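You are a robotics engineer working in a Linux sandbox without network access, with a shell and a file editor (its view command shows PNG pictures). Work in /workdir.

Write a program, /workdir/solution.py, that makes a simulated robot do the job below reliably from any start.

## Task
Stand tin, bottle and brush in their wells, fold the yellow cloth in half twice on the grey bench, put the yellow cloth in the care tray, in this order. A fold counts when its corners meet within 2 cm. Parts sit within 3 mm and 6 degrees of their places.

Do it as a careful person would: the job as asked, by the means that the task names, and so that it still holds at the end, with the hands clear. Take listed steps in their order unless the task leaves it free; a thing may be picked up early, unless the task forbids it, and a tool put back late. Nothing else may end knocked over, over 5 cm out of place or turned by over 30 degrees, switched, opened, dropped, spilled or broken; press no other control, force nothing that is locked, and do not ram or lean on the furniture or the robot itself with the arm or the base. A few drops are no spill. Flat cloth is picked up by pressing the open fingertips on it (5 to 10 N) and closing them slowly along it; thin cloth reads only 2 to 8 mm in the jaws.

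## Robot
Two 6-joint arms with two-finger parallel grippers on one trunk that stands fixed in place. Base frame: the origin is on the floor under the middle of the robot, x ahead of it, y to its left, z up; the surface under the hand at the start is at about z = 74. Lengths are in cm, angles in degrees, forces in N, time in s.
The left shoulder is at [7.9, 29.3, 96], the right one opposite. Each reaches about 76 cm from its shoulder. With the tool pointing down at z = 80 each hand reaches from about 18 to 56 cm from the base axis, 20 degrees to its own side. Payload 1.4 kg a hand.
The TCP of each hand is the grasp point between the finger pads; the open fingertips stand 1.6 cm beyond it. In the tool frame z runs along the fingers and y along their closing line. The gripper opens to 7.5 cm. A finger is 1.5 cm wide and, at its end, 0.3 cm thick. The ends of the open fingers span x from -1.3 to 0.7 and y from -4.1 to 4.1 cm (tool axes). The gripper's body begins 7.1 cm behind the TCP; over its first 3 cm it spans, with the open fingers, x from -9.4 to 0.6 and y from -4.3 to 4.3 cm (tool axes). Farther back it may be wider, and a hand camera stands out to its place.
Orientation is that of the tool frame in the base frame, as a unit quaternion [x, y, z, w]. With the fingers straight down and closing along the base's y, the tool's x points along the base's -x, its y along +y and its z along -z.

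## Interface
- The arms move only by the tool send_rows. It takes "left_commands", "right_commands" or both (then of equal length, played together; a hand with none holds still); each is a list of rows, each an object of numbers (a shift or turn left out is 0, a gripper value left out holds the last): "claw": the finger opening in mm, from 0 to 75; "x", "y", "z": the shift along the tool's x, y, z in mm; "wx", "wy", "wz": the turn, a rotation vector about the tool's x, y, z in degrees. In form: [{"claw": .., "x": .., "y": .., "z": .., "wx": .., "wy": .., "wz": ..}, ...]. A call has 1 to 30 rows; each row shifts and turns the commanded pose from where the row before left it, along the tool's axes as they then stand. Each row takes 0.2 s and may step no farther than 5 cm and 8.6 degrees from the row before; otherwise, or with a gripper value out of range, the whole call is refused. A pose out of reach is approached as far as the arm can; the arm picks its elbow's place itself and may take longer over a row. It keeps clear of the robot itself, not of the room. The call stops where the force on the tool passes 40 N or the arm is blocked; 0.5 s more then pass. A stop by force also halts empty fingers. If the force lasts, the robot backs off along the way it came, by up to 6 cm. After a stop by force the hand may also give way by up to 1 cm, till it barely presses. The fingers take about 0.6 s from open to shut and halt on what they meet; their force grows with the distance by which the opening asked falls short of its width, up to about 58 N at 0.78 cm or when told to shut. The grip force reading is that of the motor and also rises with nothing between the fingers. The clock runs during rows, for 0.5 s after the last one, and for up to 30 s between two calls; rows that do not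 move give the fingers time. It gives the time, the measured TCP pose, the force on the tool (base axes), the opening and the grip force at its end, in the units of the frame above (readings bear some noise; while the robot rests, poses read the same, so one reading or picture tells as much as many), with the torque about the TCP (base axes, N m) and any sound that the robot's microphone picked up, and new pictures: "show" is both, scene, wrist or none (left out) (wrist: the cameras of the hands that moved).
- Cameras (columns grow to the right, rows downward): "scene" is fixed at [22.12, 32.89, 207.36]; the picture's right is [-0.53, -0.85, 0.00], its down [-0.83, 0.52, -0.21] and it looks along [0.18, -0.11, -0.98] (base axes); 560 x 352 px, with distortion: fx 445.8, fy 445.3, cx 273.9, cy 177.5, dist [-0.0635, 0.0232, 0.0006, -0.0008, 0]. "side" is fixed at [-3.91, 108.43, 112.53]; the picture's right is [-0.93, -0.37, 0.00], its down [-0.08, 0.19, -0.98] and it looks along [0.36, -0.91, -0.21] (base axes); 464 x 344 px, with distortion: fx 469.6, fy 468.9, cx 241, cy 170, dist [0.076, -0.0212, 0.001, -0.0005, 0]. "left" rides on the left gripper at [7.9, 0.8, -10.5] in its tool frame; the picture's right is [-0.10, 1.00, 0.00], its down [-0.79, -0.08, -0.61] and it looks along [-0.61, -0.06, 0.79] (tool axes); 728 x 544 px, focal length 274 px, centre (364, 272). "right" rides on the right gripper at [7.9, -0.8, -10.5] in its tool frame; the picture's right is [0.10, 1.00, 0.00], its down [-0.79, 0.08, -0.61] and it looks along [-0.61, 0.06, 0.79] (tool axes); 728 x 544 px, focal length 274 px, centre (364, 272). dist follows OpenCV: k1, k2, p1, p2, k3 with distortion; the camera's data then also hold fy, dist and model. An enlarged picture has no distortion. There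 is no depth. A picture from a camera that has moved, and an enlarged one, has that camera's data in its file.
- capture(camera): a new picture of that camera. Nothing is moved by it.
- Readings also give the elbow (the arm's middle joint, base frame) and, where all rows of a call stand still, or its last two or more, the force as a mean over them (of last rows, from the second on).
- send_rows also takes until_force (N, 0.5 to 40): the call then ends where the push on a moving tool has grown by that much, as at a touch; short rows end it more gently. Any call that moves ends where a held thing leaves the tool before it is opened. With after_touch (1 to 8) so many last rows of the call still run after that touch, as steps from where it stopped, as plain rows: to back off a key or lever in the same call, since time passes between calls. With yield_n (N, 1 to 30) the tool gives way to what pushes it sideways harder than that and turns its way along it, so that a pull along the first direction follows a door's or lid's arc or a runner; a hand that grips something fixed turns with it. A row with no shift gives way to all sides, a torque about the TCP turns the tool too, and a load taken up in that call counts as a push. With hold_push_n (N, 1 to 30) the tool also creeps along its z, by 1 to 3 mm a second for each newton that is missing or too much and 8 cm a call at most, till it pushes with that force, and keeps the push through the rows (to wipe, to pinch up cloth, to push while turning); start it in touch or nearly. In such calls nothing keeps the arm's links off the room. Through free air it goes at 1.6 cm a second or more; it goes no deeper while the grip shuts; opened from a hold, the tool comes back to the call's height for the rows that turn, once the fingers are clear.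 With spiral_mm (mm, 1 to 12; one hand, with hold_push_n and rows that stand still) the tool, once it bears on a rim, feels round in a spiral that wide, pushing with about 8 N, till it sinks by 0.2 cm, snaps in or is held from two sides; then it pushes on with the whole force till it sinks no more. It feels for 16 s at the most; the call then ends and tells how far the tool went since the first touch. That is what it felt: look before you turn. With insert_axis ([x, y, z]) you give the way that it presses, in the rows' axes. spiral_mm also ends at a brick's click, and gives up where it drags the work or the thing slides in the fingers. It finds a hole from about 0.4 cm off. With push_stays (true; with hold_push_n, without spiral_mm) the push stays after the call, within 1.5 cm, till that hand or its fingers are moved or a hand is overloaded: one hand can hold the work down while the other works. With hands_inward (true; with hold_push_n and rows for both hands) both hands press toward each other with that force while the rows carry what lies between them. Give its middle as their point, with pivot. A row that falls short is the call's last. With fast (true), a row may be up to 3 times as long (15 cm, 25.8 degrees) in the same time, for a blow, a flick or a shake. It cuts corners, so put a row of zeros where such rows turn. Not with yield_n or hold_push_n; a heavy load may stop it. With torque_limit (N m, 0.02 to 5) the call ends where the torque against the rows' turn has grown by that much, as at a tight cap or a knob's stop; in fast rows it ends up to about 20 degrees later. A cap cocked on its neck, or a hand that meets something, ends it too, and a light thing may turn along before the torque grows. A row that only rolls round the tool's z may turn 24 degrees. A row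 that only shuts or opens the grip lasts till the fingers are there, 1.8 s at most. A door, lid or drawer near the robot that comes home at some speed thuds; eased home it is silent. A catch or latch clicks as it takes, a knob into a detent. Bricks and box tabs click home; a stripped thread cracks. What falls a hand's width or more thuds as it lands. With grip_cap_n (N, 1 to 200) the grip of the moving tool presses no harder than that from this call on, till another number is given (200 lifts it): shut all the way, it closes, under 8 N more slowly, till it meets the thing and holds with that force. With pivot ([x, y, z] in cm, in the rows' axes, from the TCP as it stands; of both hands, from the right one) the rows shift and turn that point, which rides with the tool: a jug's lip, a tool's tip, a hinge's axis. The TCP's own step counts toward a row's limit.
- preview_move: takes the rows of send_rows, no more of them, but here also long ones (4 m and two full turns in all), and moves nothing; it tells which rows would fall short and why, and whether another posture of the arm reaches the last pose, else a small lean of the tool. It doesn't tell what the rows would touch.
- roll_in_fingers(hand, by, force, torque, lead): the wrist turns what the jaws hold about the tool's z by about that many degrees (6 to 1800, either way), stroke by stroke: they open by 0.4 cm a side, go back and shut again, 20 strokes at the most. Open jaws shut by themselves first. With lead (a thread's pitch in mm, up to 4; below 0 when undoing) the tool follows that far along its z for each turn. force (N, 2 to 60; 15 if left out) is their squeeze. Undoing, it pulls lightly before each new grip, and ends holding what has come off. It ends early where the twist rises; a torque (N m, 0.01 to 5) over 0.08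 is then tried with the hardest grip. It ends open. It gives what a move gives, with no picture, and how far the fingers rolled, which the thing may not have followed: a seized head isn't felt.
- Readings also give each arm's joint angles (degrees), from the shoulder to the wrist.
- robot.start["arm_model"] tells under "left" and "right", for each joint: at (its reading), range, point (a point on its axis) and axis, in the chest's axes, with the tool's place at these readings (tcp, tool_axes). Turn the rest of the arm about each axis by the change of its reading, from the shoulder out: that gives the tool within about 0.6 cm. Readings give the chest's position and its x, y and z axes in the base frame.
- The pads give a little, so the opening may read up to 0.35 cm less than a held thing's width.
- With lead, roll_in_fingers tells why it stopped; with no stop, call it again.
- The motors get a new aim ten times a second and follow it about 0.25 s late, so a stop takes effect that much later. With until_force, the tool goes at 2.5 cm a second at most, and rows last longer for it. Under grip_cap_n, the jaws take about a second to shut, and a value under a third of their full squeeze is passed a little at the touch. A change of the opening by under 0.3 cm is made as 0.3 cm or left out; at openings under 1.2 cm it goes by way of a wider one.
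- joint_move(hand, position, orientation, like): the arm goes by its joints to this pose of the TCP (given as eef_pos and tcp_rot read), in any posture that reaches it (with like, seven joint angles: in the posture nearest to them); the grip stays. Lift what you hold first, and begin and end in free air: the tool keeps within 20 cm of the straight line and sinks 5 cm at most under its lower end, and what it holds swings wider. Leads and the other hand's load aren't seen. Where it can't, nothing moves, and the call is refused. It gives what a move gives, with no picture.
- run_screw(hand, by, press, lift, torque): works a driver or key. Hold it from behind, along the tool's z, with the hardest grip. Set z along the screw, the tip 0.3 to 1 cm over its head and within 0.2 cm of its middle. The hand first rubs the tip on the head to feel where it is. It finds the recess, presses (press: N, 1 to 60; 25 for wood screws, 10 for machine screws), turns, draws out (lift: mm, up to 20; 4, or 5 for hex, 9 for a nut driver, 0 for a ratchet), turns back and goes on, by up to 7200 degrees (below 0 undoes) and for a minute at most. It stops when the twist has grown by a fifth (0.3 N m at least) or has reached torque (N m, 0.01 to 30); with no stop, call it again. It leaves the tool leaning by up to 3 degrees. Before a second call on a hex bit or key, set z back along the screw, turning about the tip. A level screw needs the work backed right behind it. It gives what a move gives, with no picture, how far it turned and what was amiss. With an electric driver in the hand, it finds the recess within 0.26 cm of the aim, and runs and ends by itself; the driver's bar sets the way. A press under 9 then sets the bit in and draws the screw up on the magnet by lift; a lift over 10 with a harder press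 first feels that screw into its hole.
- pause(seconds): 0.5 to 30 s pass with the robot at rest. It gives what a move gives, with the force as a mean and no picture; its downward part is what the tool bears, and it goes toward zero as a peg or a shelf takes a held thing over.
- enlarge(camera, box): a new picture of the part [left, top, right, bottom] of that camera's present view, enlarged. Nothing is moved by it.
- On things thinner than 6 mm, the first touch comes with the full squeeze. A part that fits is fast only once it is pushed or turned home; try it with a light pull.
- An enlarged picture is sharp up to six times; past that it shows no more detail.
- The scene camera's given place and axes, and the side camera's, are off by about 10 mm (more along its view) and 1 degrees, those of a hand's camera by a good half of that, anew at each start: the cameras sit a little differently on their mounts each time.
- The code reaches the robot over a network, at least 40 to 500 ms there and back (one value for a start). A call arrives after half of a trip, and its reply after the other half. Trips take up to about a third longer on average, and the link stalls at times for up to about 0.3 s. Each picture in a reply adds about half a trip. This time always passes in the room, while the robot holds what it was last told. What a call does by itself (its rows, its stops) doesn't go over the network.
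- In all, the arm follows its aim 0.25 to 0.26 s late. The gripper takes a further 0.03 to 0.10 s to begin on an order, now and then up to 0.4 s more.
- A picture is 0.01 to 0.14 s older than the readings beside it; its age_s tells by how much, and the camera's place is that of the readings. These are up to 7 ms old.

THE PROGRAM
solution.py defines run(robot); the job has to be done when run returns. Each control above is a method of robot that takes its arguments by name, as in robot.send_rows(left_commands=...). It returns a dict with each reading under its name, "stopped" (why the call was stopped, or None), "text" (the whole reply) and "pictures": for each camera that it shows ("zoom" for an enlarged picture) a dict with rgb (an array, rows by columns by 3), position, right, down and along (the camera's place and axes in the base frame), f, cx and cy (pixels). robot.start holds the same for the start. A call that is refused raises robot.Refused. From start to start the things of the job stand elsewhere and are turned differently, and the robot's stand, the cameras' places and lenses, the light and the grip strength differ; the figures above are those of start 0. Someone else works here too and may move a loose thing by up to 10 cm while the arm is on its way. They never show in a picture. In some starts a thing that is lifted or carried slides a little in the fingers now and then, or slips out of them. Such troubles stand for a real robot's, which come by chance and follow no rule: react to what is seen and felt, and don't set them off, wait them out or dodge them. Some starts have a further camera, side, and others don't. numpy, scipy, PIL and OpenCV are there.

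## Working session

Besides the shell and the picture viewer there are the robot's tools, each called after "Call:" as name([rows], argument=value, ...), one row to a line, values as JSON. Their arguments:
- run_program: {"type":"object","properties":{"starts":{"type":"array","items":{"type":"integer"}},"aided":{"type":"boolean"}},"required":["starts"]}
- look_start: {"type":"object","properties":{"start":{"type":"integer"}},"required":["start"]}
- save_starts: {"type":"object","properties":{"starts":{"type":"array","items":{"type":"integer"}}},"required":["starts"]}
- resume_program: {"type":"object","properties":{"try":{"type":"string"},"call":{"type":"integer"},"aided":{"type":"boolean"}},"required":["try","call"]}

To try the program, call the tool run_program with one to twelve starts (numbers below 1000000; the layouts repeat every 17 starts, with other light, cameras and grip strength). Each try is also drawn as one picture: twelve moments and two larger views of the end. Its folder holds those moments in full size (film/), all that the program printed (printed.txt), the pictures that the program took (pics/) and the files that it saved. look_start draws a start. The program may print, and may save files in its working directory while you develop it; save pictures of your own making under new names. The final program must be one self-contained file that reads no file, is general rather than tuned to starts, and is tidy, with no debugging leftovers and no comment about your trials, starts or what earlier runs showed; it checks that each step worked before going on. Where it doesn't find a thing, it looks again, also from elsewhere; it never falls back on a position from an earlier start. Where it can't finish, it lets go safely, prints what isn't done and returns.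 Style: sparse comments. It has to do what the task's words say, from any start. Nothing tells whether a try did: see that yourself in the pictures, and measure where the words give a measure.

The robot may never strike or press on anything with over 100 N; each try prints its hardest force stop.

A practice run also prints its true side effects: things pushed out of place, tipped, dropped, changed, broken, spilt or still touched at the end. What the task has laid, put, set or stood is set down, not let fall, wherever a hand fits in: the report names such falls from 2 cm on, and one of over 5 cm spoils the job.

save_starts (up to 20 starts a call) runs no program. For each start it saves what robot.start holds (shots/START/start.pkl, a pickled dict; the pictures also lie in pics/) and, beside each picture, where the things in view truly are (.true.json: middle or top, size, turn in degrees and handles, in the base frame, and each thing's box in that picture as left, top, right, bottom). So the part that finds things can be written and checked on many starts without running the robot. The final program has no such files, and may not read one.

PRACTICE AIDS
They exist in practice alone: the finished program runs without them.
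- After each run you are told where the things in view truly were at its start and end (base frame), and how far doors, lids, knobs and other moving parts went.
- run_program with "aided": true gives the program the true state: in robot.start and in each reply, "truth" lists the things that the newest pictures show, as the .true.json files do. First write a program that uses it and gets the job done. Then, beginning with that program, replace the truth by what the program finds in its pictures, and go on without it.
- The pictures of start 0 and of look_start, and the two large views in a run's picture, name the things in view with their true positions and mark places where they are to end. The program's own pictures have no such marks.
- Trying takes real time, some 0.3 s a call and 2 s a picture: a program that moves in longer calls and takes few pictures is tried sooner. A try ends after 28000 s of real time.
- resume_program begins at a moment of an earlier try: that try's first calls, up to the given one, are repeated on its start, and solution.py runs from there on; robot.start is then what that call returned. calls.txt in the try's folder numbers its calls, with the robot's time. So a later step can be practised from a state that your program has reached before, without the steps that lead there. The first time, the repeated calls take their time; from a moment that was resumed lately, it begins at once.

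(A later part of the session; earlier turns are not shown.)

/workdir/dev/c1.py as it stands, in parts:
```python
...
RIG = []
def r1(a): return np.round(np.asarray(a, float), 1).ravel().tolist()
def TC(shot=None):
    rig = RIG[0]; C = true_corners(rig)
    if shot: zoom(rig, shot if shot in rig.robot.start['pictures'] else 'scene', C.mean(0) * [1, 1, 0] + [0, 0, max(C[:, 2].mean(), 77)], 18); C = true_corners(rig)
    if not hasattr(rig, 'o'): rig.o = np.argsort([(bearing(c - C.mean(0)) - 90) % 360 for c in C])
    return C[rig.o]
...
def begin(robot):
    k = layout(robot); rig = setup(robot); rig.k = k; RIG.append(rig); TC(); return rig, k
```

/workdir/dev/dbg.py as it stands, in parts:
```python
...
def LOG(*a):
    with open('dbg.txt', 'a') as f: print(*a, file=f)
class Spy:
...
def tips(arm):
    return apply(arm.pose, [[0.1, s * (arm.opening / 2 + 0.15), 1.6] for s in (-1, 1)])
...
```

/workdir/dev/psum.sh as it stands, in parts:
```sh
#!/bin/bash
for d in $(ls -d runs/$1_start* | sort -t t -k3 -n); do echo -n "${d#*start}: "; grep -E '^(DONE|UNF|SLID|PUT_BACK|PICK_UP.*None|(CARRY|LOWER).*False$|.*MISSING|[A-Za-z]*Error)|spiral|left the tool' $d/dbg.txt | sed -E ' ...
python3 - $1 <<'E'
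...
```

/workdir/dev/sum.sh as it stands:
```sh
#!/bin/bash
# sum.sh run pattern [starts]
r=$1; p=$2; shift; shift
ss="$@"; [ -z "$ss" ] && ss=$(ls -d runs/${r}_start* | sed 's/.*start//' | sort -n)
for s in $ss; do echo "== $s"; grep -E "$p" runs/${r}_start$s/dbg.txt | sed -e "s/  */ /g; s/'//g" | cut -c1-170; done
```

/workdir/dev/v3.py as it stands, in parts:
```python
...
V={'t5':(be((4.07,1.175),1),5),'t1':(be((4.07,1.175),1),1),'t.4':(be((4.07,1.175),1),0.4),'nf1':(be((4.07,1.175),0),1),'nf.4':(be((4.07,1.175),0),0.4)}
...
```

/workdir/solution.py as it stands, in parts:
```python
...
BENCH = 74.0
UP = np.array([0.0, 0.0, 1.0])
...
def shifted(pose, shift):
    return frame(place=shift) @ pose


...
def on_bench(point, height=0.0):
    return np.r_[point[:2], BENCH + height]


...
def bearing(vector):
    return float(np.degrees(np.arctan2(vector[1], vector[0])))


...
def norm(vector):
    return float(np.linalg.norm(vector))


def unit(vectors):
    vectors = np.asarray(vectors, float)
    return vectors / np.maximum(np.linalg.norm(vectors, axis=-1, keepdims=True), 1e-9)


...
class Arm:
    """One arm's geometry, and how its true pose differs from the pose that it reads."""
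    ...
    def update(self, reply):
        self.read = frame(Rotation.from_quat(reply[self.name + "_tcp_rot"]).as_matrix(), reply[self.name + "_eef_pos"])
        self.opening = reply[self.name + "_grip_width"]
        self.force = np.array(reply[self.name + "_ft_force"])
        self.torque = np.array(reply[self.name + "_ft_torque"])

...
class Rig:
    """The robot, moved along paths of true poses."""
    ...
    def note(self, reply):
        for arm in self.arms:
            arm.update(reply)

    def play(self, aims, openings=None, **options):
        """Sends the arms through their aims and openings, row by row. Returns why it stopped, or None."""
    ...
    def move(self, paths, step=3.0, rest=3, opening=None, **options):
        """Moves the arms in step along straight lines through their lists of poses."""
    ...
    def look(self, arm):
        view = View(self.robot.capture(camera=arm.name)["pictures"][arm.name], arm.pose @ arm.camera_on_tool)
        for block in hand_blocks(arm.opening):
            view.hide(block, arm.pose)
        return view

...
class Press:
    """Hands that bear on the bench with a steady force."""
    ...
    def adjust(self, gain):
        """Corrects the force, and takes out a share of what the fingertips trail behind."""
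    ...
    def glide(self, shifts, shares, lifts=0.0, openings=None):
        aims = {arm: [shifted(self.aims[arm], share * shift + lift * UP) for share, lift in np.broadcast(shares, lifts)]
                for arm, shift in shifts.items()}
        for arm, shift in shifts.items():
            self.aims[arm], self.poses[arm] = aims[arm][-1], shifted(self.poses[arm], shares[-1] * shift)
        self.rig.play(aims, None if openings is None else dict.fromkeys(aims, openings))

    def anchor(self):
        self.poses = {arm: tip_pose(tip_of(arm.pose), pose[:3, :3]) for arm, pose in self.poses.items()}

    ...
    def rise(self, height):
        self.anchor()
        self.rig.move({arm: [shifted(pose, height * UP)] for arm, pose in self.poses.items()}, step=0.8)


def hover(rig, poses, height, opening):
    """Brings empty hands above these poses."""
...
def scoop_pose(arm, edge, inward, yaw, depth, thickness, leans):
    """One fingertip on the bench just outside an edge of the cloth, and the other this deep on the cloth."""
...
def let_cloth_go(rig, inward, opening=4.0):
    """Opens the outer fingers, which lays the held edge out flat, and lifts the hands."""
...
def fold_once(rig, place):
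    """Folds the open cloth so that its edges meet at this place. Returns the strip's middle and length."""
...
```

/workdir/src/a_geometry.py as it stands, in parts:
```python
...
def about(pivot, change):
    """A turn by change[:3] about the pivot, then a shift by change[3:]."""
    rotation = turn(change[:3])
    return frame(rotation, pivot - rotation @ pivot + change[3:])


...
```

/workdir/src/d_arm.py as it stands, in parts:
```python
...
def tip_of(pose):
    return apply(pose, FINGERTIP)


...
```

```bash
cd /workdir; cat dev/build.sh; cat >> dev/dbg.py <<'EOF'
def save_state(rig, name, **extra):
    import zlib, base64
    d = dict(arms=[dict(a.__dict__) for a in rig.arms], rig={k: v for k, v in rig.__dict__.items() if k not in ('robot', 'arms', 'left', 'right', 'overhead')}, extra=extra, truth=rig.robot.truth,
             overhead=(dict(rig.overhead[0], rgb=np.zeros_like(rig.overhead[0]['rgb'])), rig.overhead[1]), cams={c: dict(p, rgb=np.zeros_like(p['rgb'])) for c, p in rig.robot.start['pictures'].items()})
    open(name + '.state', 'w').write(base64.b64encode(zlib.compress(_pk.dumps(d))).decode())
    LOG('STATE', name, 'call', rig.robot.n, 'clock', rig.robot.clock, 'at', rig.left.read[:3, 3])
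def load_state(robot):
    import zlib, base64
    now = np.r_[robot.start['left_eef_pos'], robot.start['right_eef_pos']]
    d = min((_pk.loads(zlib.decompress(base64.b64decode(s))) for s in STATES), key=lambda d: norm(np.r_[d['arms'][0]['read'][:3, 3], d['arms'][1]['read'][:3, 3]] - now))
    rig = Rig.__new__(Rig); rig.__dict__.update(d['rig']); rig.robot = Spy(robot); rig.robot.start = dict(robot.start, pictures=d['cams']); rig.overhead = d['overhead']
    rig.robot.truth = {**d['truth'], **rig.robot.truth}
    rig.arms = rig.left, rig.right = Arm.__new__(Arm), Arm.__new__(Arm)
    for a, v in zip(rig.arms, d['arms']): a.__dict__.update(v)
    LOG('resumed, off by', np.r_[rig.left.read[:3, 3], rig.right.read[:3, 3]] - now)
    rig.note(robot.start)
    return rig, d['extra']
EOF
cat > dev/states.sh <<'EOF'
#!/bin/bash
# states.sh files... -> dev/states.py
echo "STATES = [" > dev/states.py; for f in "$@"; do echo "'$(cat $f)'," >> dev/states.py; done; echo "]" >> dev/states.py
EOF
chmod +x dev/states.sh
cat > dev/c2.py <<'EOF'
def scoop2(rig, V, arms=None, pics=True):
    arms = arms or rig.arms
    C0 = TC('scene'); pair = {rig.left: [0, 3], rig.right: [1, 2]}
    u = unit(on_bench(C0[1] + C0[2]) - on_bench(C0[0] + C0[3])); far = np.cross(UP, u)
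    W = V['W']; inward, poses = {}, {}
    tilt = np.degrees(V['rise'] / W)
    for arm in arms:
        e = arm.side * u; P = C0[pair[arm]]
        if V.get('diag'): e = unit(e + far); edge = on_bench(P[(P @ e).argmin()])
        else: edge = on_bench(P.mean(0)); edge = edge + e * ((P @ e).min() - edge @ e) + V['inset'] * far
        inward[arm] = e
        poses[arm] = scoop_pose(arm, edge + (0.7 - V['gap']) * e, e, bearing(e) + 90 * arm.side, W - 0.7, V['rise'], range(V.get('lean', 0), 41, 5))
    hover(rig, poses, 4, W)
    p = Press(rig, poses, V['force']); p.anchor()
    def shot():
        if pics:
            for arm in arms: rig.look(arm)
    def state(tag):
        C = TC(); LOG(tag, *[(arm.name[0], 'in', r1((C - C0)[pair[arm]] @ inward[arm]), 'z', r1(C[pair[arm], 2] - BENCH), 'F %.0f' % arm.force[2], 'w', arm.opening) for arm in arms])
    if V['push']:
        n = int(V['push'] / 1.5 + 0.99)
        for _ in range(n):
            p.glide({a: V['push'] / n * inward[a] for a in arms}, (0.25, 0.5, 0.75, 1, 1)); p.adjust(0.7)
        shot(); state(' PUSH')
    openings = np.arange(W - 0.35, 1.25, -0.35)
    for first in range(0, len(openings), 5):
        part = list(openings[first:first + 5]); k = np.arange(1, len(part) + 1)
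        p.adjust(0.7)
        p.glide({a: 0.175 * V['follow'] * inward[a] for a in arms}, k, lifts=-0.175 * k * np.sin(np.radians(tilt)), openings=part)
    shot(); state(' NEAR')
    p.adjust(0.7)
    rig.play({arm: [aim] * 4 for arm, aim in p.aims.items()}, dict.fromkeys(arms, [0]), grip_cap_n=200)
    p.rise(4); shot(); state('LIFT')
    C = TC()
    LOG('RES', V, [('top%+.1f' % ((C0[pair[a][0]] - C0[pair[a][1]]) @ inward[a]), int(min(C[pair[a], 2]) > BENCH + 1.5)) for a in arms])
    rig.move({arm: [shifted(p.poses[arm], 1.2 * UP - (V['push'] + 0.5) * inward[arm])] for arm in arms})
    let_cloth_go(rig, inward)
EOF
cat > dev/y2.py <<'EOF'
@guarded
def run(robot):
    rig, k = begin(robot)
    x = max(rig.tray[0, 3] - 24.5 + 4, 28); y = max(rig.tray[1, 3] + 18 + 5, -1)
    fold_once(rig, on_bench([x, y + 15]))
    save_state(rig, 'fold1')
    Vs = [dict(W=W, rise=rise, push=push, follow=1, force=force, gap=0.8, inset=2.2) for W, rise, push, force in
          [(4.4, 0.7, 0, 7), (4.4, 1.2, 1.5, 7), (6, 1.2, 0, 7), (4.4, 0.7, 2.5, 12), (3, 0.8, 2.5, 4), (6, 0.4, 0, 12)]]
    for j in range(3): scoop2(rig, Vs[(k + 2 * j + k // 6 * j) % 6])
EOF
dev/build.sh dev/dbg.py dev/c1.py dev/c2.py dev/y2.py; python -c "import ast;ast.parse(open('solution.py').read())"
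```

```text
#!/bin/bash
# usage: build.sh [extra dev file]
cd /workdir; cat src/*.py > solution.py
for f in "$@"; do cat $f >> solution.py; done
```

Call:
run_program(starts=[0,1,2,3,4,5,6,7,8,9,10,11], aided=true)

```text
start 0: the program ran to its end; ended at 201 s after 166 calls; force stops 0; side effects: none; picture: runs/036_start0/film.png
truly, at the start (base frame, cm): green wax tin middle [28.4, 0.7, 75.2], turned -108.0 degrees; wooden polishing brush middle [29.3, -17.4, 75.4], turned 47.0 degrees; leather cream bottle middle [30.2, -25.4, 77.4], turned -87.0 degrees; yellow cloth middle [41.6, 27.6, 74.1], its own corners [[28.5, 45.5, 74.1], [23.9, 15.6, 74.1], [53.9, 10.4, 74.1], [58.4, 40.3, 74.1]], 100% lying open; grey bench top [63.8, 0.3, 74.0], turned -90.0 degrees; care tray top [47.5, -7.0, 74.6], turned -90.0 degrees; wooden care tray middle [47.5, -14.2, 75.2], turned -90.0 degrees
truly, at the end (base frame, cm): green wax tin middle [28.4, 0.7, 75.2], turned -108.0 degrees; wooden polishing brush middle [29.3, -17.4, 75.4], turned 47.0 degrees; leather cream bottle middle [30.2, -25.4, 77.4], turned -87.0 degrees; yellow cloth middle [30.7, 23.7, 74.4], its own corners [[22.0, 36.8, 74.7], [24.3, 10.0, 74.1], [24.9, 10.8, 74.1], [24.7, 37.0, 74.1]], 49% lying open; grey bench top [63.8, 0.3, 74.0], turned -90.0 degrees; care tray top [47.5, -7.0, 74.6], turned -90.0 degrees; wooden care tray middle [47.5, -14.2, 75.2], turned -90.0 degrees

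start 1: the program ran to its end; ended at 209 s after 164 calls; force stops 0; side effects: none; picture: runs/036_start1/film.png
truly, at the start (base frame, cm): green wax tin middle [38.7, -9.0, 75.2], turned -86.0 degrees; wooden polishing brush middle [40.3, -30.0, 75.4], turned 2.0 degrees; leather cream bottle middle [38.3, -39.3, 77.4], turned -66.0 degrees; yellow cloth middle [53.2, 15.3, 74.1], its own corners [[37.3, 30.7, 74.1], [37.8, 0.5, 74.1], [68.2, 0.4, 74.1], [67.6, 30.7, 74.1]], 100% lying open; grey bench top [73.7, -9.7, 74.0], turned -90.0 degrees; care tray top [57.5, -17.0, 74.6], turned -90.0 degrees; wooden care tray middle [57.5, -24.2, 75.2], turned -90.0 degrees
truly, at the end (base frame, cm): green wax tin middle [38.7, -9.0, 75.2], turned -86.0 degrees; wooden polishing brush middle [40.3, -30.0, 75.4], turned 2.0 degrees; leather cream bottle middle [38.3, -39.3, 77.4], turned -66.0 degrees; yellow cloth middle [38.2, 13.1, 74.8], its own corners [[30.1, 20.8, 78.0], [31.5, 3.3, 74.5], [32.5, 4.2, 75.4], [30.2, 22.6, 75.0]], 38% lying open; grey bench top [73.7, -9.7, 74.0], turned -90.0 degrees; care tray top [57.5, -17.0, 74.6], turned -90.0 degrees; wooden care tray middle [57.5, -24.2, 75.2], turned -90.0 degrees; rolled leather strap middle [55.0, 20.3, 48.1], turned -90.0 degrees

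start 2: the program ran to its end; ended at 243 s after 166 calls; force stops 0; side effects: none; picture: runs/036_start2/film.png
truly, at the start (base frame, cm): green wax tin middle [35.9, -5.9, 75.2], turned -87.0 degrees; wooden polishing brush middle [34.9, -18.1, 75.4], turned 150.0 degrees; leather cream bottle middle [33.8, -34.1, 77.4], turned -108.0 degrees; yellow cloth middle [53.1, 21.5, 74.1], its own corners [[38.0, 37.8, 74.1], [36.9, 7.5, 74.1], [67.3, 5.8, 74.1], [68.4, 36.1, 74.1]], 100% lying open; grey bench top [68.7, -4.7, 74.0], turned -90.0 degrees; care tray top [52.5, -12.0, 74.6], turned -90.0 degrees; wooden care tray middle [52.5, -19.2, 75.2], turned -90.0 degrees
truly, at the end (base frame, cm): green wax tin middle [35.9, -5.9, 75.2], turned -87.0 degrees; wooden polishing brush middle [34.9, -18.1, 75.4], turned 150.0 degrees; leather cream bottle middle [33.8, -34.1, 77.4], turned -108.0 degrees; yellow cloth middle [33.1, 17.5, 74.3], its own corners [[25.7, 31.7, 73.1], [26.5, 3.8, 73.8], [25.4, 4.2, 73.3], [27.9, 32.3, 74.7]], 50% lying open; grey bench top [68.7, -4.7, 74.0], turned -90.0 degrees; care tray top [52.5, -12.0, 74.6], turned -90.0 degrees; wooden care tray middle [52.5, -19.2, 75.2], turned -90.0 degrees; brown mailer front wall middle [48.5, -4.7, 47.1], turned to 0.0 degrees (shut 90.0, open 0.0); brown mailer right front ear middle [48.6, -15.6, 47.1], turned to -0.0 degrees (shut 90.0, open 0.0)
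truly, parts that move: brown mailer right front ear turns from 90 (shut) to 0 (open) degrees: -0 at the start, -0 to -0 on the way, -0 at the end; brown mailer front wall turns from 90 (shut) to 0 (open) degrees: 0 at the start, 0 to 0 on the way, 0 at the end

start 3: the program ran to its end; ended at 222 s after 163 calls; force stops 0; side effects: none; picture: runs/036_start3/film.png
truly, at the start (base frame, cm): green wax tin middle [37.1, -15.5, 75.2], turned -101.0 degrees; wooden polishing brush middle [39.1, -28.6, 75.4], turned -126.0 degrees; leather cream bottle middle [42.6, -36.1, 77.4], turned -73.0 degrees; yellow cloth middle [54.0, 18.8, 74.1], its own corners [[37.0, 33.1, 74.1], [39.7, 2.9, 74.1], [70.0, 5.0, 74.1], [67.3, 35.2, 74.1]], 100% lying open; grey bench top [73.7, -9.7, 74.0], turned -90.0 degrees; care tray top [57.5, -17.0, 74.6], turned -90.0 degrees; wooden care tray middle [57.5, -24.2, 75.2], turned -90.0 degrees
truly, at the end (base frame, cm): green wax tin middle [37.1, -15.5, 75.2], turned -101.0 degrees; wooden polishing brush middle [39.1, -28.6, 75.4], turned -126.0 degrees; leather cream bottle middle [42.6, -36.1, 77.4], turned -73.0 degrees; yellow cloth middle [38.3, 17.1, 74.7], its own corners [[30.8, 29.6, 75.5], [30.0, 5.4, 75.9], [32.3, 5.4, 74.7], [32.8, 27.4, 74.1]], 44% lying open; grey bench top [73.7, -9.7, 74.0], turned -90.0 degrees; care tray top [57.5, -17.0, 74.6], turned -90.0 degrees; wooden care tray middle [57.5, -24.2, 75.2], turned -90.0 degrees

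start 4: the program ran to its end; ended at 246 s after 169 calls; force stops 0; side effects: none; picture: runs/036_start4/film.png
truly, at the start (base frame, cm): green wax tin middle [39.8, -11.7, 75.2], turned -80.0 degrees; wooden polishing brush middle [40.3, -25.4, 75.4], turned -136.0 degrees; leather cream bottle middle [42.4, -36.7, 77.4], turned -73.0 degrees; yellow cloth middle [53.2, 19.4, 74.1], its own corners [[37.5, 35.1, 74.1], [37.6, 4.8, 74.1], [67.9, 4.3, 74.1], [67.9, 34.5, 74.1]], 100% lying open; grey bench top [73.7, -9.7, 74.0], turned -90.0 degrees; care tray top [57.5, -17.0, 74.6], turned -90.0 degrees; wooden care tray middle [57.5, -24.2, 75.2], turned -90.0 degrees
truly, at the end (base frame, cm): green wax tin middle [39.8, -11.7, 75.2], turned -80.0 degrees; wooden polishing brush middle [40.3, -25.4, 75.4], turned -136.0 degrees; leather cream bottle middle [42.4, -36.7, 77.4], turned -73.0 degrees; yellow cloth middle [38.7, 14.7, 74.6], its own corners [[31.7, 28.0, 76.2], [29.9, 4.9, 73.5], [30.9, 4.3, 74.1], [33.4, 27.1, 74.1]], 46% lying open; grey bench top [73.7, -9.7, 74.0], turned -90.0 degrees; care tray top [57.5, -17.0, 74.6], turned -90.0 degrees; wooden care tray middle [57.5, -24.2, 75.2], turned -90.0 degrees; rolled leather strap middle [55.0, 20.3, 48.1], turned -90.0 degrees

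start 5: the program ran to its end; ended at 223 s after 184 calls; force stops 0; side effects: none; picture: runs/036_start5/film.png
truly, at the start (base frame, cm): green wax tin middle [39.3, -16.3, 75.2], turned -105.0 degrees; wooden polishing brush middle [40.0, -29.9, 75.4], turned 47.0 degrees; leather cream bottle middle [40.9, -39.4, 77.4], turned -84.0 degrees; yellow cloth middle [54.2, 11.4, 74.1], its own corners [[38.5, 27.0, 74.1], [38.6, -3.2, 74.1], [69.0, -3.7, 74.1], [68.9, 26.6, 74.1]], 100% lying open; grey bench top [73.7, -9.7, 74.0], turned -90.0 degrees; care tray top [57.5, -17.0, 74.6], turned -90.0 degrees
truly, at the end (base frame, cm): green wax tin middle [39.3, -16.3, 75.2], turned -105.0 degrees; wooden polishing brush middle [40.0, -29.9, 75.4], turned 47.0 degrees; leather cream bottle middle [40.9, -39.4, 77.4], turned -84.0 degrees; yellow cloth middle [37.4, 15.0, 74.5], its own corners [[29.1, 27.5, 74.6], [30.2, 3.2, 76.5], [30.0, 2.4, 74.1], [30.7, 26.8, 74.1]], 48% lying open; grey bench top [73.7, -9.7, 74.0], turned -90.0 degrees; care tray top [57.5, -17.0, 74.6], turned -90.0 degrees; wooden care tray middle [57.5, -24.2, 75.2], turned -90.0 degrees; rolled leather strap middle [55.0, 20.3, 48.1], turned -90.0 degrees

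start 6: the program ran to its end; ended at 240 s after 174 calls; force stops 0; side effects: none; picture: runs/036_start6/film.png
truly, at the start (base frame, cm): green wax tin middle [35.3, -5.2, 75.2], turned -113.0 degrees; wooden polishing brush middle [34.1, -18.5, 75.4], turned -114.0 degrees; leather cream bottle middle [36.0, -28.0, 77.4], turned -86.0 degrees; yellow cloth middle [53.0, 25.0, 74.1], its own corners [[33.6, 35.8, 74.1], [42.0, 6.7, 74.1], [71.3, 14.5, 74.1], [63.0, 43.6, 74.1]], 100% lying open; grey bench top [68.8, 0.3, 74.0], turned -90.0 degrees; care tray top [52.5, -7.0, 74.6], turned -90.0 degrees; wooden care tray middle [52.5, -14.2, 75.2], turned -90.0 degrees
truly, at the end (base frame, cm): green wax tin middle [35.3, -5.2, 75.2], turned -113.0 degrees; wooden polishing brush middle [34.1, -18.5, 75.4], turned -114.0 degrees; leather cream bottle middle [36.0, -28.0, 77.4], turned -86.0 degrees; yellow cloth middle [33.9, 23.0, 74.4], its own corners [[25.8, 36.6, 74.2], [26.6, 9.8, 74.0], [26.7, 12.0, 74.1], [27.1, 36.5, 74.1]], 48% lying open; grey bench top [68.8, 0.3, 74.0], turned -90.0 degrees; care tray top [52.5, -7.0, 74.6], turned -90.0 degrees; wooden care tray middle [52.5, -14.2, 75.2], turned -90.0 degrees; rolled leather strap middle [50.0, 30.3, 48.1], turned -90.0 degrees

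start 7: the program ran to its end; ended at 211 s after 175 calls; force stops 0; side effects: none; picture: runs/036_start7/film.png
truly, at the start (base frame, cm): green wax tin middle [39.6, -16.5, 75.2], turned -90.0 degrees; wooden polishing brush middle [39.1, -28.1, 75.4], turned 129.0 degrees; leather cream bottle middle [39.2, -36.9, 77.4], turned -101.0 degrees; yellow cloth middle [55.9, 14.1, 74.1], its own corners [[36.8, 25.4, 74.1], [44.4, -3.9, 74.1], [74.0, 3.2, 74.1], [66.4, 32.5, 74.1]], 100% lying open; grey bench top [73.7, -9.7, 74.0], turned -90.0 degrees; care tray top [57.5, -17.0, 74.6], turned -90.0 degrees
truly, at the end (base frame, cm): green wax tin middle [39.6, -16.5, 75.2], turned -90.0 degrees; wooden polishing brush middle [39.1, -28.1, 75.4], turned 129.0 degrees; leather cream bottle middle [39.2, -36.9, 77.4], turned -101.0 degrees; yellow cloth middle [37.9, 15.4, 74.4], its own corners [[31.8, 29.7, 74.8], [29.4, 2.9, 74.4], [29.9, 3.4, 74.1], [32.7, 28.6, 74.1]], 49% lying open; grey bench top [73.7, -9.7, 74.0], turned -90.0 degrees; care tray top [57.5, -17.0, 74.6], turned -90.0 degrees; wooden care tray middle [57.5, -24.2, 75.2], turned -90.0 degrees

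start 8: the program ran to its end; ended at 232 s after 156 calls; force stops 0; side effects: none; picture: runs/036_start8/film.png
truly, at the start (base frame, cm): green wax tin middle [38.9, -13.2, 75.2], turned -73.0 degrees; wooden polishing brush middle [37.7, -28.7, 75.4], turned -7.0 degrees; leather cream bottle middle [41.9, -38.1, 77.4], turned -104.0 degrees; yellow cloth middle [50.4, 15.3, 74.1], its own corners [[33.3, 29.5, 74.1], [36.2, -0.6, 74.1], [66.5, 1.6, 74.1], [63.7, 31.7, 74.1]], 100% lying open; grey bench top [73.7, -9.7, 74.0], turned -90.0 degrees; care tray top [57.5, -17.0, 74.6], turned -90.0 degrees; wooden care tray middle [57.5, -24.2, 75.2], turned -90.0 degrees
truly, at the end (base frame, cm): green wax tin middle [38.9, -13.2, 75.2], turned -73.0 degrees; wooden polishing brush middle [37.7, -28.7, 75.4], turned -7.0 degrees; leather cream bottle middle [41.9, -38.1, 77.4], turned -104.0 degrees; yellow cloth middle [39.2, 12.7, 74.6], its own corners [[30.6, 25.1, 74.3], [34.5, 1.8, 74.1], [34.0, 1.8, 74.2], [32.9, 24.2, 74.1]], 45% lying open; grey bench top [73.7, -9.7, 74.0], turned -90.0 degrees; care tray top [57.5, -17.0, 74.6], turned -90.0 degrees; wooden care tray middle [57.5, -24.2, 75.2], turned -90.0 degrees

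start 9: the program ran to its end; ended at 266 s after 180 calls; force stops 0; side effects: ck cloth on the floor; picture: runs/036_start9/film.png
truly, at the start (base frame, cm): green wax tin middle [27.8, -16.7, 75.2], turned -108.0 degrees; wooden polishing brush middle [30.3, -30.4, 75.4], turned 147.0 degrees; leather cream bottle middle [28.3, -40.7, 77.4], turned -88.0 degrees; yellow cloth middle [46.8, 11.5, 74.1], its own corners [[34.3, 29.8, 74.1], [28.7, 0.1, 74.1], [58.5, -6.1, 74.1], [64.0, 23.6, 74.1]], 100% lying open; grey bench top [63.7, -14.7, 74.0], turned -90.0 degrees; care tray top [47.5, -22.0, 74.6], turned -90.0 degrees; wooden care tray middle [47.5, -29.2, 75.2], turned -90.0 degrees
truly, at the end (base frame, cm): green wax tin middle [27.8, -16.7, 75.2], turned -108.0 degrees; wooden polishing brush middle [30.3, -30.4, 75.4], turned 147.0 degrees; leather cream bottle middle [28.3, -40.7, 77.4], turned -88.0 degrees; yellow cloth middle [4.8, 25.3, 3.6], its own corners [[-8.5, 15.7, 4.7], [9.3, 15.6, 4.7], [16.8, 29.8, 0.1], [-2.5, 17.2, 4.7]], 34% lying open; grey bench top [63.7, -14.7, 74.0], turned -90.0 degrees; care tray top [47.5, -22.0, 74.6], turned -90.0 degrees; glue brush middle [4.2, 65.6, 76.3], turned -170.0 degrees; wooden care tray middle [47.5, -29.2, 75.2], turned -90.0 degrees

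start 10: the program ran to its end; ended at 239 s after 174 calls; force stops 0; side effects: none; picture: runs/036_start10/film.png
truly, at the start (base frame, cm): green wax tin middle [32.2, -11.1, 75.2], turned -94.0 degrees; wooden polishing brush middle [33.9, -24.1, 75.4], turned 65.0 degrees; leather cream bottle middle [33.9, -32.2, 77.4], turned -118.0 degrees; yellow cloth middle [47.7, 21.5, 74.1], its own corners [[38.1, 41.4, 74.1], [28.2, 12.8, 74.1], [56.7, 2.4, 74.1], [66.6, 31.0, 74.1]], 100% lying open; grey bench top [68.7, -4.7, 74.0], turned -90.0 degrees; care tray top [52.5, -12.0, 74.6], turned -90.0 degrees; wooden care tray middle [52.5, -19.2, 75.2], turned -90.0 degrees
truly, at the end (base frame, cm): green wax tin middle [32.2, -11.1, 75.2], turned -94.0 degrees; wooden polishing brush middle [33.9, -24.1, 75.4], turned 65.0 degrees; leather cream bottle middle [33.9, -32.2, 77.4], turned -118.0 degrees; yellow cloth middle [32.4, 22.4, 74.4], its own corners [[24.7, 36.4, 74.6], [24.9, 8.6, 73.3], [26.6, 7.8, 74.6], [25.0, 34.9, 73.9]], 50% lying open; grey bench top [68.7, -4.7, 74.0], turned -90.0 degrees; care tray top [52.5, -12.0, 74.6], turned -90.0 degrees; wooden care tray middle [52.5, -19.2, 75.2], turned -90.0 degrees; brown mailer front wall middle [48.5, -4.7, 47.1], turned to 0.0 degrees (shut 90.0, open 0.0)
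truly, parts that move: brown mailer front wall turns from 90 (shut) to 0 (open) degrees: 0 at the start, 0 to 0 on the way, 0 at the end

start 11: the program ran to its end; ended at 251 s after 183 calls; force stops 0; side effects: none; picture: runs/036_start11/film.png
truly, at the start (base frame, cm): green wax tin middle [40.8, -14.8, 75.2], turned -110.0 degrees; wooden polishing brush middle [39.9, -28.7, 75.4], turned -38.0 degrees; leather cream bottle middle [39.5, -38.2, 77.4], turned -64.0 degrees; yellow cloth middle [56.2, 13.7, 74.1], its own corners [[39.7, 28.5, 74.1], [41.4, -1.7, 74.1], [71.8, -0.5, 74.1], [70.0, 29.7, 74.1]], 100% lying open; grey bench top [73.7, -9.7, 74.0], turned -90.0 degrees; care tray top [57.5, -17.0, 74.6], turned -90.0 degrees; wooden care tray middle [57.5, -24.2, 75.2], turned -90.0 degrees
truly, at the end (base frame, cm): green wax tin middle [40.8, -14.8, 75.2], turned -110.0 degrees; wooden polishing brush middle [39.9, -28.7, 75.4], turned -38.0 degrees; leather cream bottle middle [39.5, -38.2, 77.4], turned -64.0 degrees; yellow cloth middle [38.0, 16.6, 74.5], its own corners [[29.9, 30.3, 74.9], [31.7, 3.0, 74.1], [32.0, 4.7, 75.3], [32.4, 26.7, 74.7]], 47% lying open; grey bench top [73.7, -9.7, 74.0], turned -90.0 degrees; care tray top [57.5, -17.0, 74.6], turned -90.0 degrees; wooden care tray middle [57.5, -24.2, 75.2], turned -90.0 degrees; rolled leather strap middle [55.0, 20.3, 48.1], turned -90.0 degrees
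```

```bash
cd /workdir; dev/sum.sh 036 '^(LAY_IN_TWO|RES|UNFIN|STATE)' | sed -e 's/[][(),{}:]//g; s/follow 1 //; s/gap 0.8 inset 2.2//; s/clock.*//'
```

```text
== 0
LAY_IN_TWO True -0.7 -0.8 0.5 0.9 0.2 0.6
STATE fold1 call 100 
RES W 4.4 rise 0.7 push 0 force 7  top+0.8 1 top+0.2 1
RES W 6 rise 1.2 push 0 force 7  top-1.2 1 top-0.3 1
RES W 3 rise 0.8 push 2.5 force 4  top-0.2 1 top-0.4 1
== 1
LAY_IN_TWO True -0.0 -0.5 0.2 0.7 0.4 0.6
STATE fold1 call 84 
RES W 4.4 rise 1.2 push 1.5 force 7  top+0.5 1 top+0.4 1
RES W 4.4 rise 0.7 push 2.5 force 12  top+0.7 1 top-0.2 1
RES W 6 rise 0.4 push 0 force 12  top-0.3 1 top-0.7 1
== 2
LAY_IN_TWO True -0.6 -0.8 0.1 1.1 0.2 0.4
STATE fold1 call 98 
RES W 6 rise 1.2 push 0 force 7  top+0.8 1 top+0.3 0
RES W 3 rise 0.8 push 2.5 force 4  top+1.2 1 top-1.2 0
RES W 4.4 rise 0.7 push 0 force 7  top+1.1 1 top-0.2 0
== 3
LAY_IN_TWO True -0.4 -0.5 0.1 0.8 0.4 0.7
STATE fold1 call 81 
RES W 4.4 rise 0.7 push 2.5 force 12  top+0.5 1 top+0.5 1
RES W 6 rise 0.4 push 0 force 12  top+1.0 1 top+0.1 1
RES W 4.4 rise 1.2 push 1.5 force 7  top-1.4 1 top-0.6 1
== 4
LAY_IN_TWO True -0.8 -0.6 0.2 0.5 0.5 0.2
STATE fold1 call 100 
RES W 3 rise 0.8 push 2.5 force 4  top+0.6 1 top+0.5 0
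RES W 4.4 rise 0.7 push 0 force 7  top-0.3 1 top+0.1 1
RES W 6 rise 1.2 push 0 force 7  top-0.5 1 top-0.2 1
== 5
LAY_IN_TWO True -0.4 -0.5 0.1 0.7 0.4 0.6
STATE fold1 call 104 
RES W 6 rise 0.4 push 0 force 12  top+0.5 1 top+0.4 1
RES W 4.4 rise 1.2 push 1.5 force 7  top-0.2 1 top+0.3 1
RES W 4.4 rise 0.7 push 2.5 force 12  top-1.5 1 top+0.3 1
== 6
LAY_IN_TWO True -0.9 -0.5 0.2 0.5 0.5 0.5
STATE fold1 call 99 
RES W 4.4 rise 0.7 push 0 force 7  top+0.6 0 top+0.5 1
RES W 4.4 rise 0.7 push 2.5 force 12  top+0.1 1 top+0.1 1
RES W 4.4 rise 0.7 push 0 force 7  top+0.1 1 top-1.2 1
== 7
LAY_IN_TWO True -0.1 -0.4 0.2 0.6 0.5 0.8
STATE fold1 call 100 
RES W 4.4 rise 1.2 push 1.5 force 7  top+0.4 1 top+0.5 0
RES W 3 rise 0.8 push 2.5 force 4  top-1.0 1 top-0.1 1
RES W 4.4 rise 1.2 push 1.5 force 7  top-0.4 1 top-0.1 1
== 8
LAY_IN_TWO True -0.3 -0.4 0.1 0.6 0.4 0.7
STATE fold1 call 81 
RES W 6 rise 1.2 push 0 force 7  top+0.4 1 top+0.4 1
RES W 6 rise 0.4 push 0 force 12  top+0.2 1 top-0.7 1
RES W 6 rise 1.2 push 0 force 7  top-0.6 1 top-0.2 1
== 9
LAY_IN_TWO True -0.3 -0.4 0.2 0.5 0.4 0.4
STATE fold1 call 99 
RES W 4.4 rise 0.7 push 2.5 force 12  top+0.4 1 top+0.4 1
RES W 4.4 rise 0.7 push 0 force 7  top+1.9 1 top-0.2 1
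RES W 4.4 rise 0.7 push 2.5 force 12  top-0.5 0 top-0.0 0
== 10
LAY_IN_TWO True -0.5 -0.4 0.4 0.5 0.6 0.6
STATE fold1 call 101 
RES W 3 rise 0.8 push 2.5 force 4  top+0.4 1 top+0.6 1
RES W 4.4 rise 1.2 push 1.5 force 7  top-0.4 1 top+1.0 1
RES W 3 rise 0.8 push 2.5 force 4  top-1.0 1 top+0.3 1
== 11
LAY_IN_TWO True -0.9 -0.8 0.0 0.7 0.1 0.6
STATE fold1 call 105 
RES W 6 rise 0.4 push 0 force 12  top+0.8 1 top+0.1 1
RES W 6 rise 1.2 push 0 force 7  top-1.6 1 top-2.0 1
RES W 6 rise 0.4 push 0 force 12  top-1.5 1 top-2.2 1
```

```bash
cd /workdir; dev/sum.sh 036 '^( PUSH| NEAR|LIFT)' 2 5 6 8| sed -e 's/[][(),{}:]//g' ; cat dev/pick.py; ls runs/036_start2/pics | tail -24 | tr '\n' ' '
```

```text
== 2
 NEAR l in 3.4 3.5 z 0.1 0.1 F 8 w 1.37 r in 3.2 3.2 z 0.1 0.1 F 7 w 1.3
LIFT l in 4.2 5.6 z 4.2 4.9 F -2 w 0.18 r in 4.7 2.5 z 6.5 0.1 F 0 w 0.2
 PUSH l in 0.0 0.7 z 0.1 1.7 F 4 w 2.99 r in 0.8 0.0 z 0.1 0.0 F 3 w 2.98
 NEAR l in 4.1 4.2 z 0.2 1.9 F 1 w 1.66 r in 3.5 2.2 z 0.5 0.1 F 1 w 1.34
LIFT l in 4.2 5.2 z 5.3 6.7 F -1 w 0.25 r in 4.4 -0.2 z 3.5 0.0 F -0 w 0.2
 NEAR l in 0.8 2.0 z 0.0 1.1 F 8 w 1.24 r in 2.4 1.9 z 0.3 0.1 F 6 w 1.18
LIFT l in 0.3 2.5 z 4.4 5.2 F -2 w 0.23 r in 3.0 1.4 z 3.7 -0.7 F -2 w 0.28
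== 5
 NEAR l in 2.5 3.4 z 1.1 0.1 F 14 w 1.4 r in 2.9 2.8 z 1.6 0.7 F 11 w 1.37
LIFT l in 2.6 3.6 z 5.2 3.8 F -2 w 0.43 r in 4.6 4.1 z 5.4 2.2 F -1 w 0.43
 PUSH l in 0.0 0.0 z 0.8 0.1 F 10 w 4.46 r in 0.0 0.0 z 1.9 0.1 F 7 w 4.43
 NEAR l in 3.9 3.9 z 0.8 0.2 F 5 w 1.26 r in 2.3 2.8 z 2.4 0.2 F 8 w 1.19
LIFT l in 4.1 4.7 z 5.2 4.3 F -0 w 0.32 r in 4.8 5.0 z 6.6 3.6 F 0 w 0.4
 PUSH l in 0.3 0.0 z 1.2 0.1 F 12 w 4.5 r in 0.0 -0.1 z 2.5 0.3 F 13 w 4.46
 NEAR l in 5.8 5.1 z 0.7 0.2 F 12 w 1.22 r in 5.5 4.9 z 3.0 0.9 F 10 w 1.26
LIFT l in 8.1 6.0 z 4.6 4.3 F -1 w 0.36 r in 6.6 6.5 z 7.1 4.0 F 0 w 0.43
== 6
 NEAR l in 0.7 1.0 z 0.1 0.1 F 10 w 1.22 r in 1.5 1.8 z 0.1 0.1 F 5 w 1.26
LIFT l in 1.7 0.3 z 2.9 0.1 F -1 w 0.14 r in 1.9 1.6 z 3.5 2.1 F -1 w 0.17
 PUSH l in 0.1 0.0 z 1.1 0.1 F 12 w 4.42 r in 0.0 0.0 z 0.0 0.1 F 11 w 4.39
 NEAR l in 5.4 5.8 z 2.8 0.2 F 13 w 1.19 r in 6.2 5.9 z 3.2 1.4 F 9 w 1.26
LIFT l in 7.0 7.2 z 7.2 4.1 F -2 w 0.31 r in 6.6 7.3 z 6.9 5.2 F -0 w 0.24
 NEAR l in 0.8 1.5 z 0.8 0.1 F 10 w 1.26 r in 1.9 2.0 z 1.9 0.6 F 6 w 1.33
LIFT l in 3.3 2.9 z 5.3 4.5 F -2 w 0.24 r in 2.6 2.3 z 6.9 4.7 F 0 w 0.37
== 8
 NEAR l in 3.5 3.3 z 0.3 0.1 F 4 w 1.43 r in 3.6 3.7 z 0.1 0.1 F 6 w 1.39
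LIFT l in 3.5 4.4 z 4.1 5.2 F -1 w 0.2 r in 4.3 5.2 z 4.5 4.9 F 1 w 0.2
 NEAR l in 3.8 3.5 z 4.9 1.0 F 13 w 1.39 r in 3.4 3.0 z 3.1 3.0 F 10 w 1.48
LIFT l in 2.3 4.0 z 8.0 4.8 F -2 w 0.31 r in 4.4 3.7 z 5.8 6.4 F -0 w 0.27
 NEAR l in 2.3 3.1 z 2.5 0.2 F 6 w 1.33 r in 1.5 1.2 z 1.1 1.4 F 8 w 1.43
LIFT l in 3.4 4.3 z 6.3 4.7 F -2 w 0.31 r in 5.7 5.8 z 4.6 3.6 F -1 w 0.29
import sys,glob,subprocess,re,cv2,numpy as np
# usage: pick.py run starts camera indexes cols width [crop l,t,r,b]
run,starts,cam,idx,cols,w=sys.argv[1:7]; crop=[int(v) for v in sys.argv[7].split(',')] if len(sys.argv)>7 else None
ims=[]
for s in starts.split(','):
    f=sorted(glob.glob(f'runs/{run}_start{s}/pics/*_{cam}.png'))
    for i in idx.split(','):
        try: g=f[int(i)]
        except IndexError: g=f[-1]
        im=cv2.imread(g)
        if crop: im=im[crop[1]:crop[3],crop[0]:crop[2]]
        W=int(w); H=int(W*im.shape[0]/im.shape[1]) if not ims else ims[0].shape[0]
        im=cv2.resize(im,(W,H),interpolation=cv2.INTER_AREA if W<im.shape[1] else cv2.INTER_CUBIC)
        cv2.putText(im,s+':'+g.split('/')[-1][:-4],(3,14),0,0.5,(255,0,255),1); ims.append(im)
c=int(cols); ims+=[ims[0]*0]*(-len(ims)%c)
cv2.imwrite('t.png',np.vstack([np.hstack(ims[i:i+c]) for i in range(0,len(ims),c)]))
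151_zoom.json 151_zoom.png 162_left.json 162_left.png 163_right.json 163_right.png 165_left.json 165_left.png 166_right.json 166_right.png 170_left.json 170_left.png 171_right.json 171_right.png 176_zoom.json 176_zoom.png 189_left.json 189_left.png 190_right.json 190_right.png 193_left.json 193_left.png 194_right.json 194_right.png 
```

```bash
cd /workdir; cat > dev/after.py <<'EOF'
import sys,glob,re,cv2,numpy as np
# after.py run starts cam marker count cols width crop : pictures of a camera after the last log line that matches marker
run,starts,cam,marker,count,cols,w=sys.argv[1:8]; crop=[int(v) for v in sys.argv[8].split(',')] if len(sys.argv)>8 else None
ims=[]
for s in starts.split(','):
    d=f'runs/{run}_start{s}'; L=open(d+'/dbg.txt').read().split('\n')
    at=[i for i,l in enumerate(L) if re.match(marker,l)][0]
    key={'left':"capture.*'left'",'right':"capture.*'right'",'zoom':'enlarge'}[cam]
    n=sum(bool(re.match('  #\\d+ '+key,l)) for l in L[:at])
    f=[g for g in sorted(glob.glob(d+f'/pics/*_{cam}.png')) if '/000_' not in g]
    for i in ([int(v) for v in count.split(',')] if ',' in count else range(int(count))):
        g=f[min(n+i,len(f)-1)]; im=cv2.imread(g)
        if crop: im=im[crop[1]:crop[3],crop[0]:crop[2]]
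        W=int(w); H=int(W*im.shape[0]/im.shape[1]) if not ims else ims[0].shape[0]
        im=cv2.resize(im,(W,H),interpolation=cv2.INTER_AREA if W<im.shape[1] else cv2.INTER_CUBIC)
        cv2.putText(im,s+':'+g.split('/')[-1][:-4],(3,14),0,0.5,(255,0,255),1); ims.append(im)
c=int(cols); ims+=[ims[0]*0]*(-len(ims)%c)
cv2.imwrite('t.png',np.vstack([np.hstack(ims[i:i+c]) for i in range(0,len(ims),c)]))
EOF
python dev/after.py 036 0,2,5,8,6,11 right STATE 2 4 380 204,100,524,340
```

```text
(no output)
```

View /workdir/t.png

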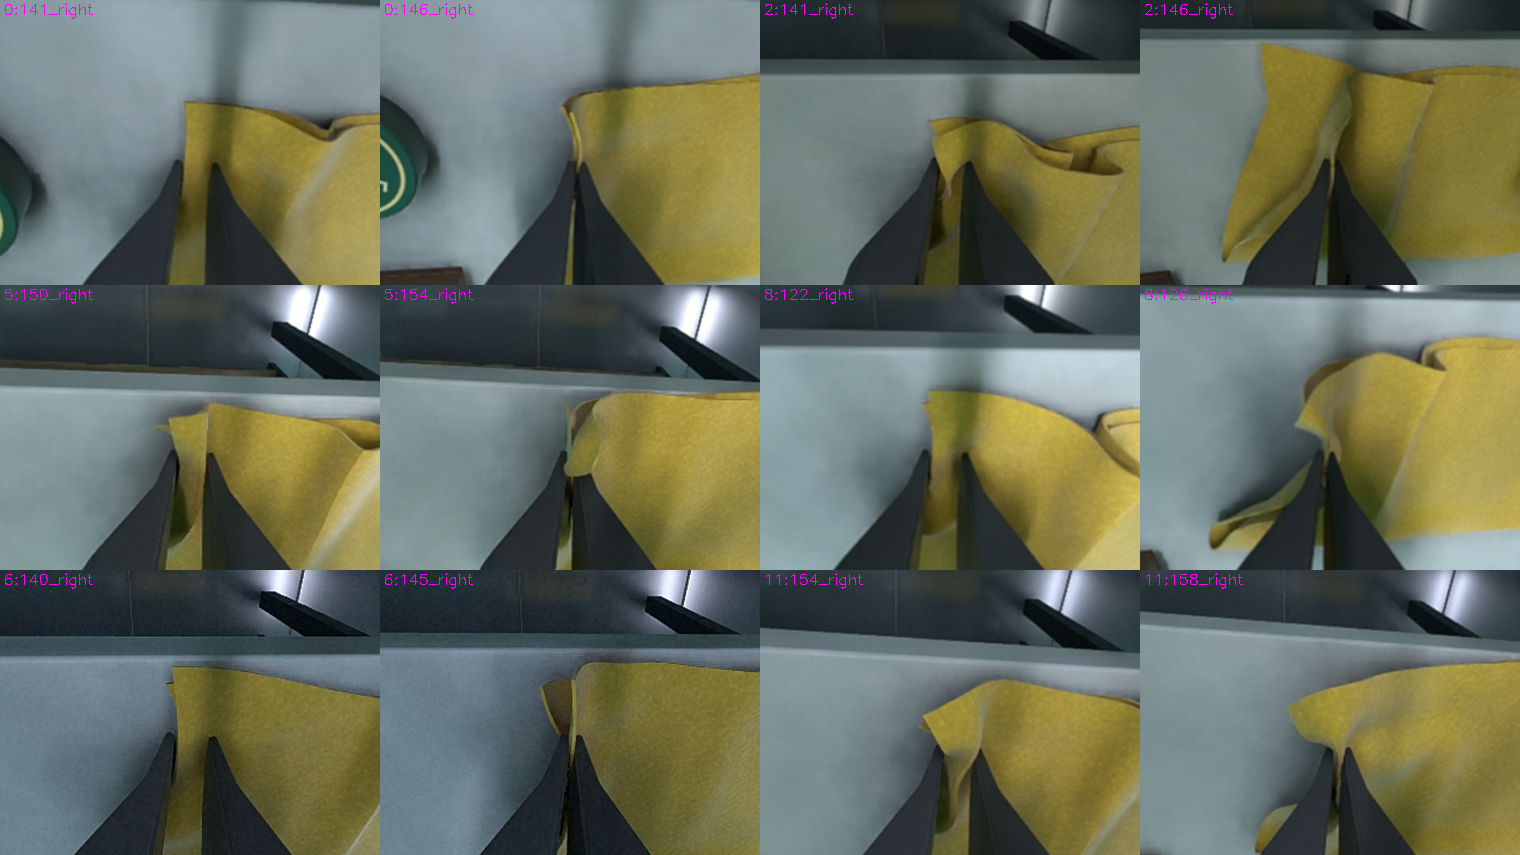

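```bash
cd /workdir; dev/states.sh runs/036_start{8,1,3}/fold1.state; cat > dev/c2.py <<'EOF'
def peek(rig, arm): rig.robot.enlarge(camera=arm.name, box=[264, 130, 464, 280])
def scoop3(rig, V, arms=None, pics=True):
    arms = arms or rig.arms
    C0 = TC(); pair = {rig.left: [0, 3], rig.right: [1, 2]}
    u = unit(on_bench(C0[1] + C0[2]) - on_bench(C0[0] + C0[3])); far = np.cross(UP, u)
    plan = V['plan']   # (opening, outer finger's travel, tilt)
    W, _, tilt0 = plan[0]; inward, poses = {}, {}
    for arm in arms:
        e = inward[arm] = arm.side * u; P = C0[pair[arm]]
        edge = on_bench(P.mean(0)); edge = edge + e * ((P @ e).min() - edge @ e) + V['inset'] * far
        poses[arm] = scoop_pose(arm, edge + (0.7 - V['gap']) * e, e, bearing(e) + 90 * arm.side, W - 0.7, np.radians(tilt0) * W, range(V.get('lean', 0), 41, 5))
    hover(rig, poses, 4, W)
    p = Press(rig, poses, V['force']); p.anchor()
    def state(tag):
        if pics:
            for arm in arms: peek(rig, arm)
        C = TC(); LOG(tag, *[(arm.name[0], 'in', r1((C - C0)[pair[arm]] @ inward[arm]), 'z', r1(C[pair[arm], 2] - BENCH), 'tips', r1(np.sort((tips(arm) - C0[pair[arm][1]]) @ inward[arm])), 'F %.0f' % arm.force[2], 'w', arm.opening) for arm in arms])
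    def mid(w, s, t, floor): return s + w / 2 * np.cos(np.radians(t)), abs(w / 2 * np.sin(np.radians(t)))
    for a, b in zip(plan, plan[1:]):
        n = max(int(round((a[0] - b[0]) / 0.35)), 1); a, b = np.array(a), np.array(b); aims = {arm: [] for arm in arms}; ops = []
        for k in range(1, n + 1):
            c = a + (b - a) * k / n; d = np.array(mid(*c, 0)) - mid(*a, 0); ops.append(c[0])
            for arm in arms:
                ch = np.r_[(c[2] - a[2]) * np.cross(inward[arm], UP), d[0] * inward[arm] + d[1] * UP]
                aims[arm].append(about(tip_of(p.aims[arm]), ch) @ p.aims[arm])
                if k == n: p.aims[arm] = aims[arm][-1]; p.poses[arm] = about(tip_of(p.poses[arm]), ch) @ p.poses[arm]
        rig.play({arm: x + x[-1:] for arm, x in aims.items()}, dict.fromkeys(arms, ops)); p.adjust(0.7); state(' STEP')
    rig.play({arm: [aim] * 4 for arm, aim in p.aims.items()}, dict.fromkeys(arms, [0]), grip_cap_n=200); state(' SHUT')
    p.rise(4); state('LIFT')
    return p, inward
EOF
cat > dev/y2.py <<'EOF'
@guarded
def run(robot):
    rig, extra = load_state(robot); RIG.append(rig)
    scoop3(rig, dict(force=10, gap=0.8, inset=2.2, plan=[(4.4, 0, 10), (2.3, 2.1, 10), (2.3, 2.1, 0), (1.9, 2.5, -10), (1.25, 3.1, -22)]))
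EOF
dev/build.sh dev/dbg.py dev/states.py dev/c1.py dev/c2.py dev/y2.py; tail -3 runs/036_start8/calls.txt; grep -n -E '^ *(8[0-3])\b' runs/036_start8/calls.txt; grep -E '#(79|80|81|82) ' runs/036_start8/dbg.txt | cut -c1-100
```

```text
154 226.0 s send_rows
155 228.6 s send_rows
156 231.5 s send_rows
80:80 118.8 s send_rows
81:81 119.1 s enlarge
82:82 119.5 s enlarge
83:83 121.2 s joint_move
  #79 send_rows t=115.9 real=12.2 {'left_commands': 9, 'right_commands': 9} l p=[37.6, 26.69, 77.92]
  #80 send_rows t=118.8 real=7.0 {'left_commands': 10, 'right_commands': 10} l p=[35.33, 26.94, 84.0
  #81 enlarge t=118.8 real=1.4 {'camera': 'side', 'box': [301, 149, 409, 229]} 
  #82 enlarge t=118.8 real=1.4 {'camera': 'scene', 'box': [162, 56, 258, 116]} 
```

Call:
resume_program(try="036_start8", call=81, aided=true)

```text
start 8: the program ran to its end; ended at 156 s after 32 calls; force stops 0; side effects: ck cloth is still touched; picture: runs/037_start8/film.png
truly, at the start (base frame, cm): green wax tin middle [38.9, -13.2, 75.2], turned -73.0 degrees; wooden polishing brush middle [37.7, -28.7, 75.4], turned -7.0 degrees; leather cream bottle middle [41.9, -38.1, 77.4], turned -104.0 degrees; yellow cloth middle [50.4, 15.3, 74.1], its own corners [[33.3, 29.5, 74.1], [36.2, -0.6, 74.1], [66.5, 1.6, 74.1], [63.7, 31.7, 74.1]], 100% lying open; grey bench top [73.7, -9.7, 74.0], turned -90.0 degrees; care tray top [57.5, -17.0, 74.6], turned -90.0 degrees; wooden care tray middle [57.5, -24.2, 75.2], turned -90.0 degrees
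truly, at the end (base frame, cm): green wax tin middle [38.9, -13.2, 75.2], turned -73.0 degrees; wooden polishing brush middle [37.7, -28.7, 75.4], turned -7.0 degrees; leather cream bottle middle [41.9, -38.1, 77.4], turned -104.0 degrees; yellow cloth middle [40.1, 12.8, 75.0], its own corners [[36.4, 26.0, 74.2], [33.6, 0.8, 79.7], [34.7, 0.7, 78.8], [33.8, 27.4, 74.1]], 47% lying open; grey bench top [73.7, -9.7, 74.0], turned -90.0 degrees; care tray top [57.5, -17.0, 74.6], turned -90.0 degrees; wooden care tray middle [57.5, -24.2, 75.2], turned -90.0 degrees
```

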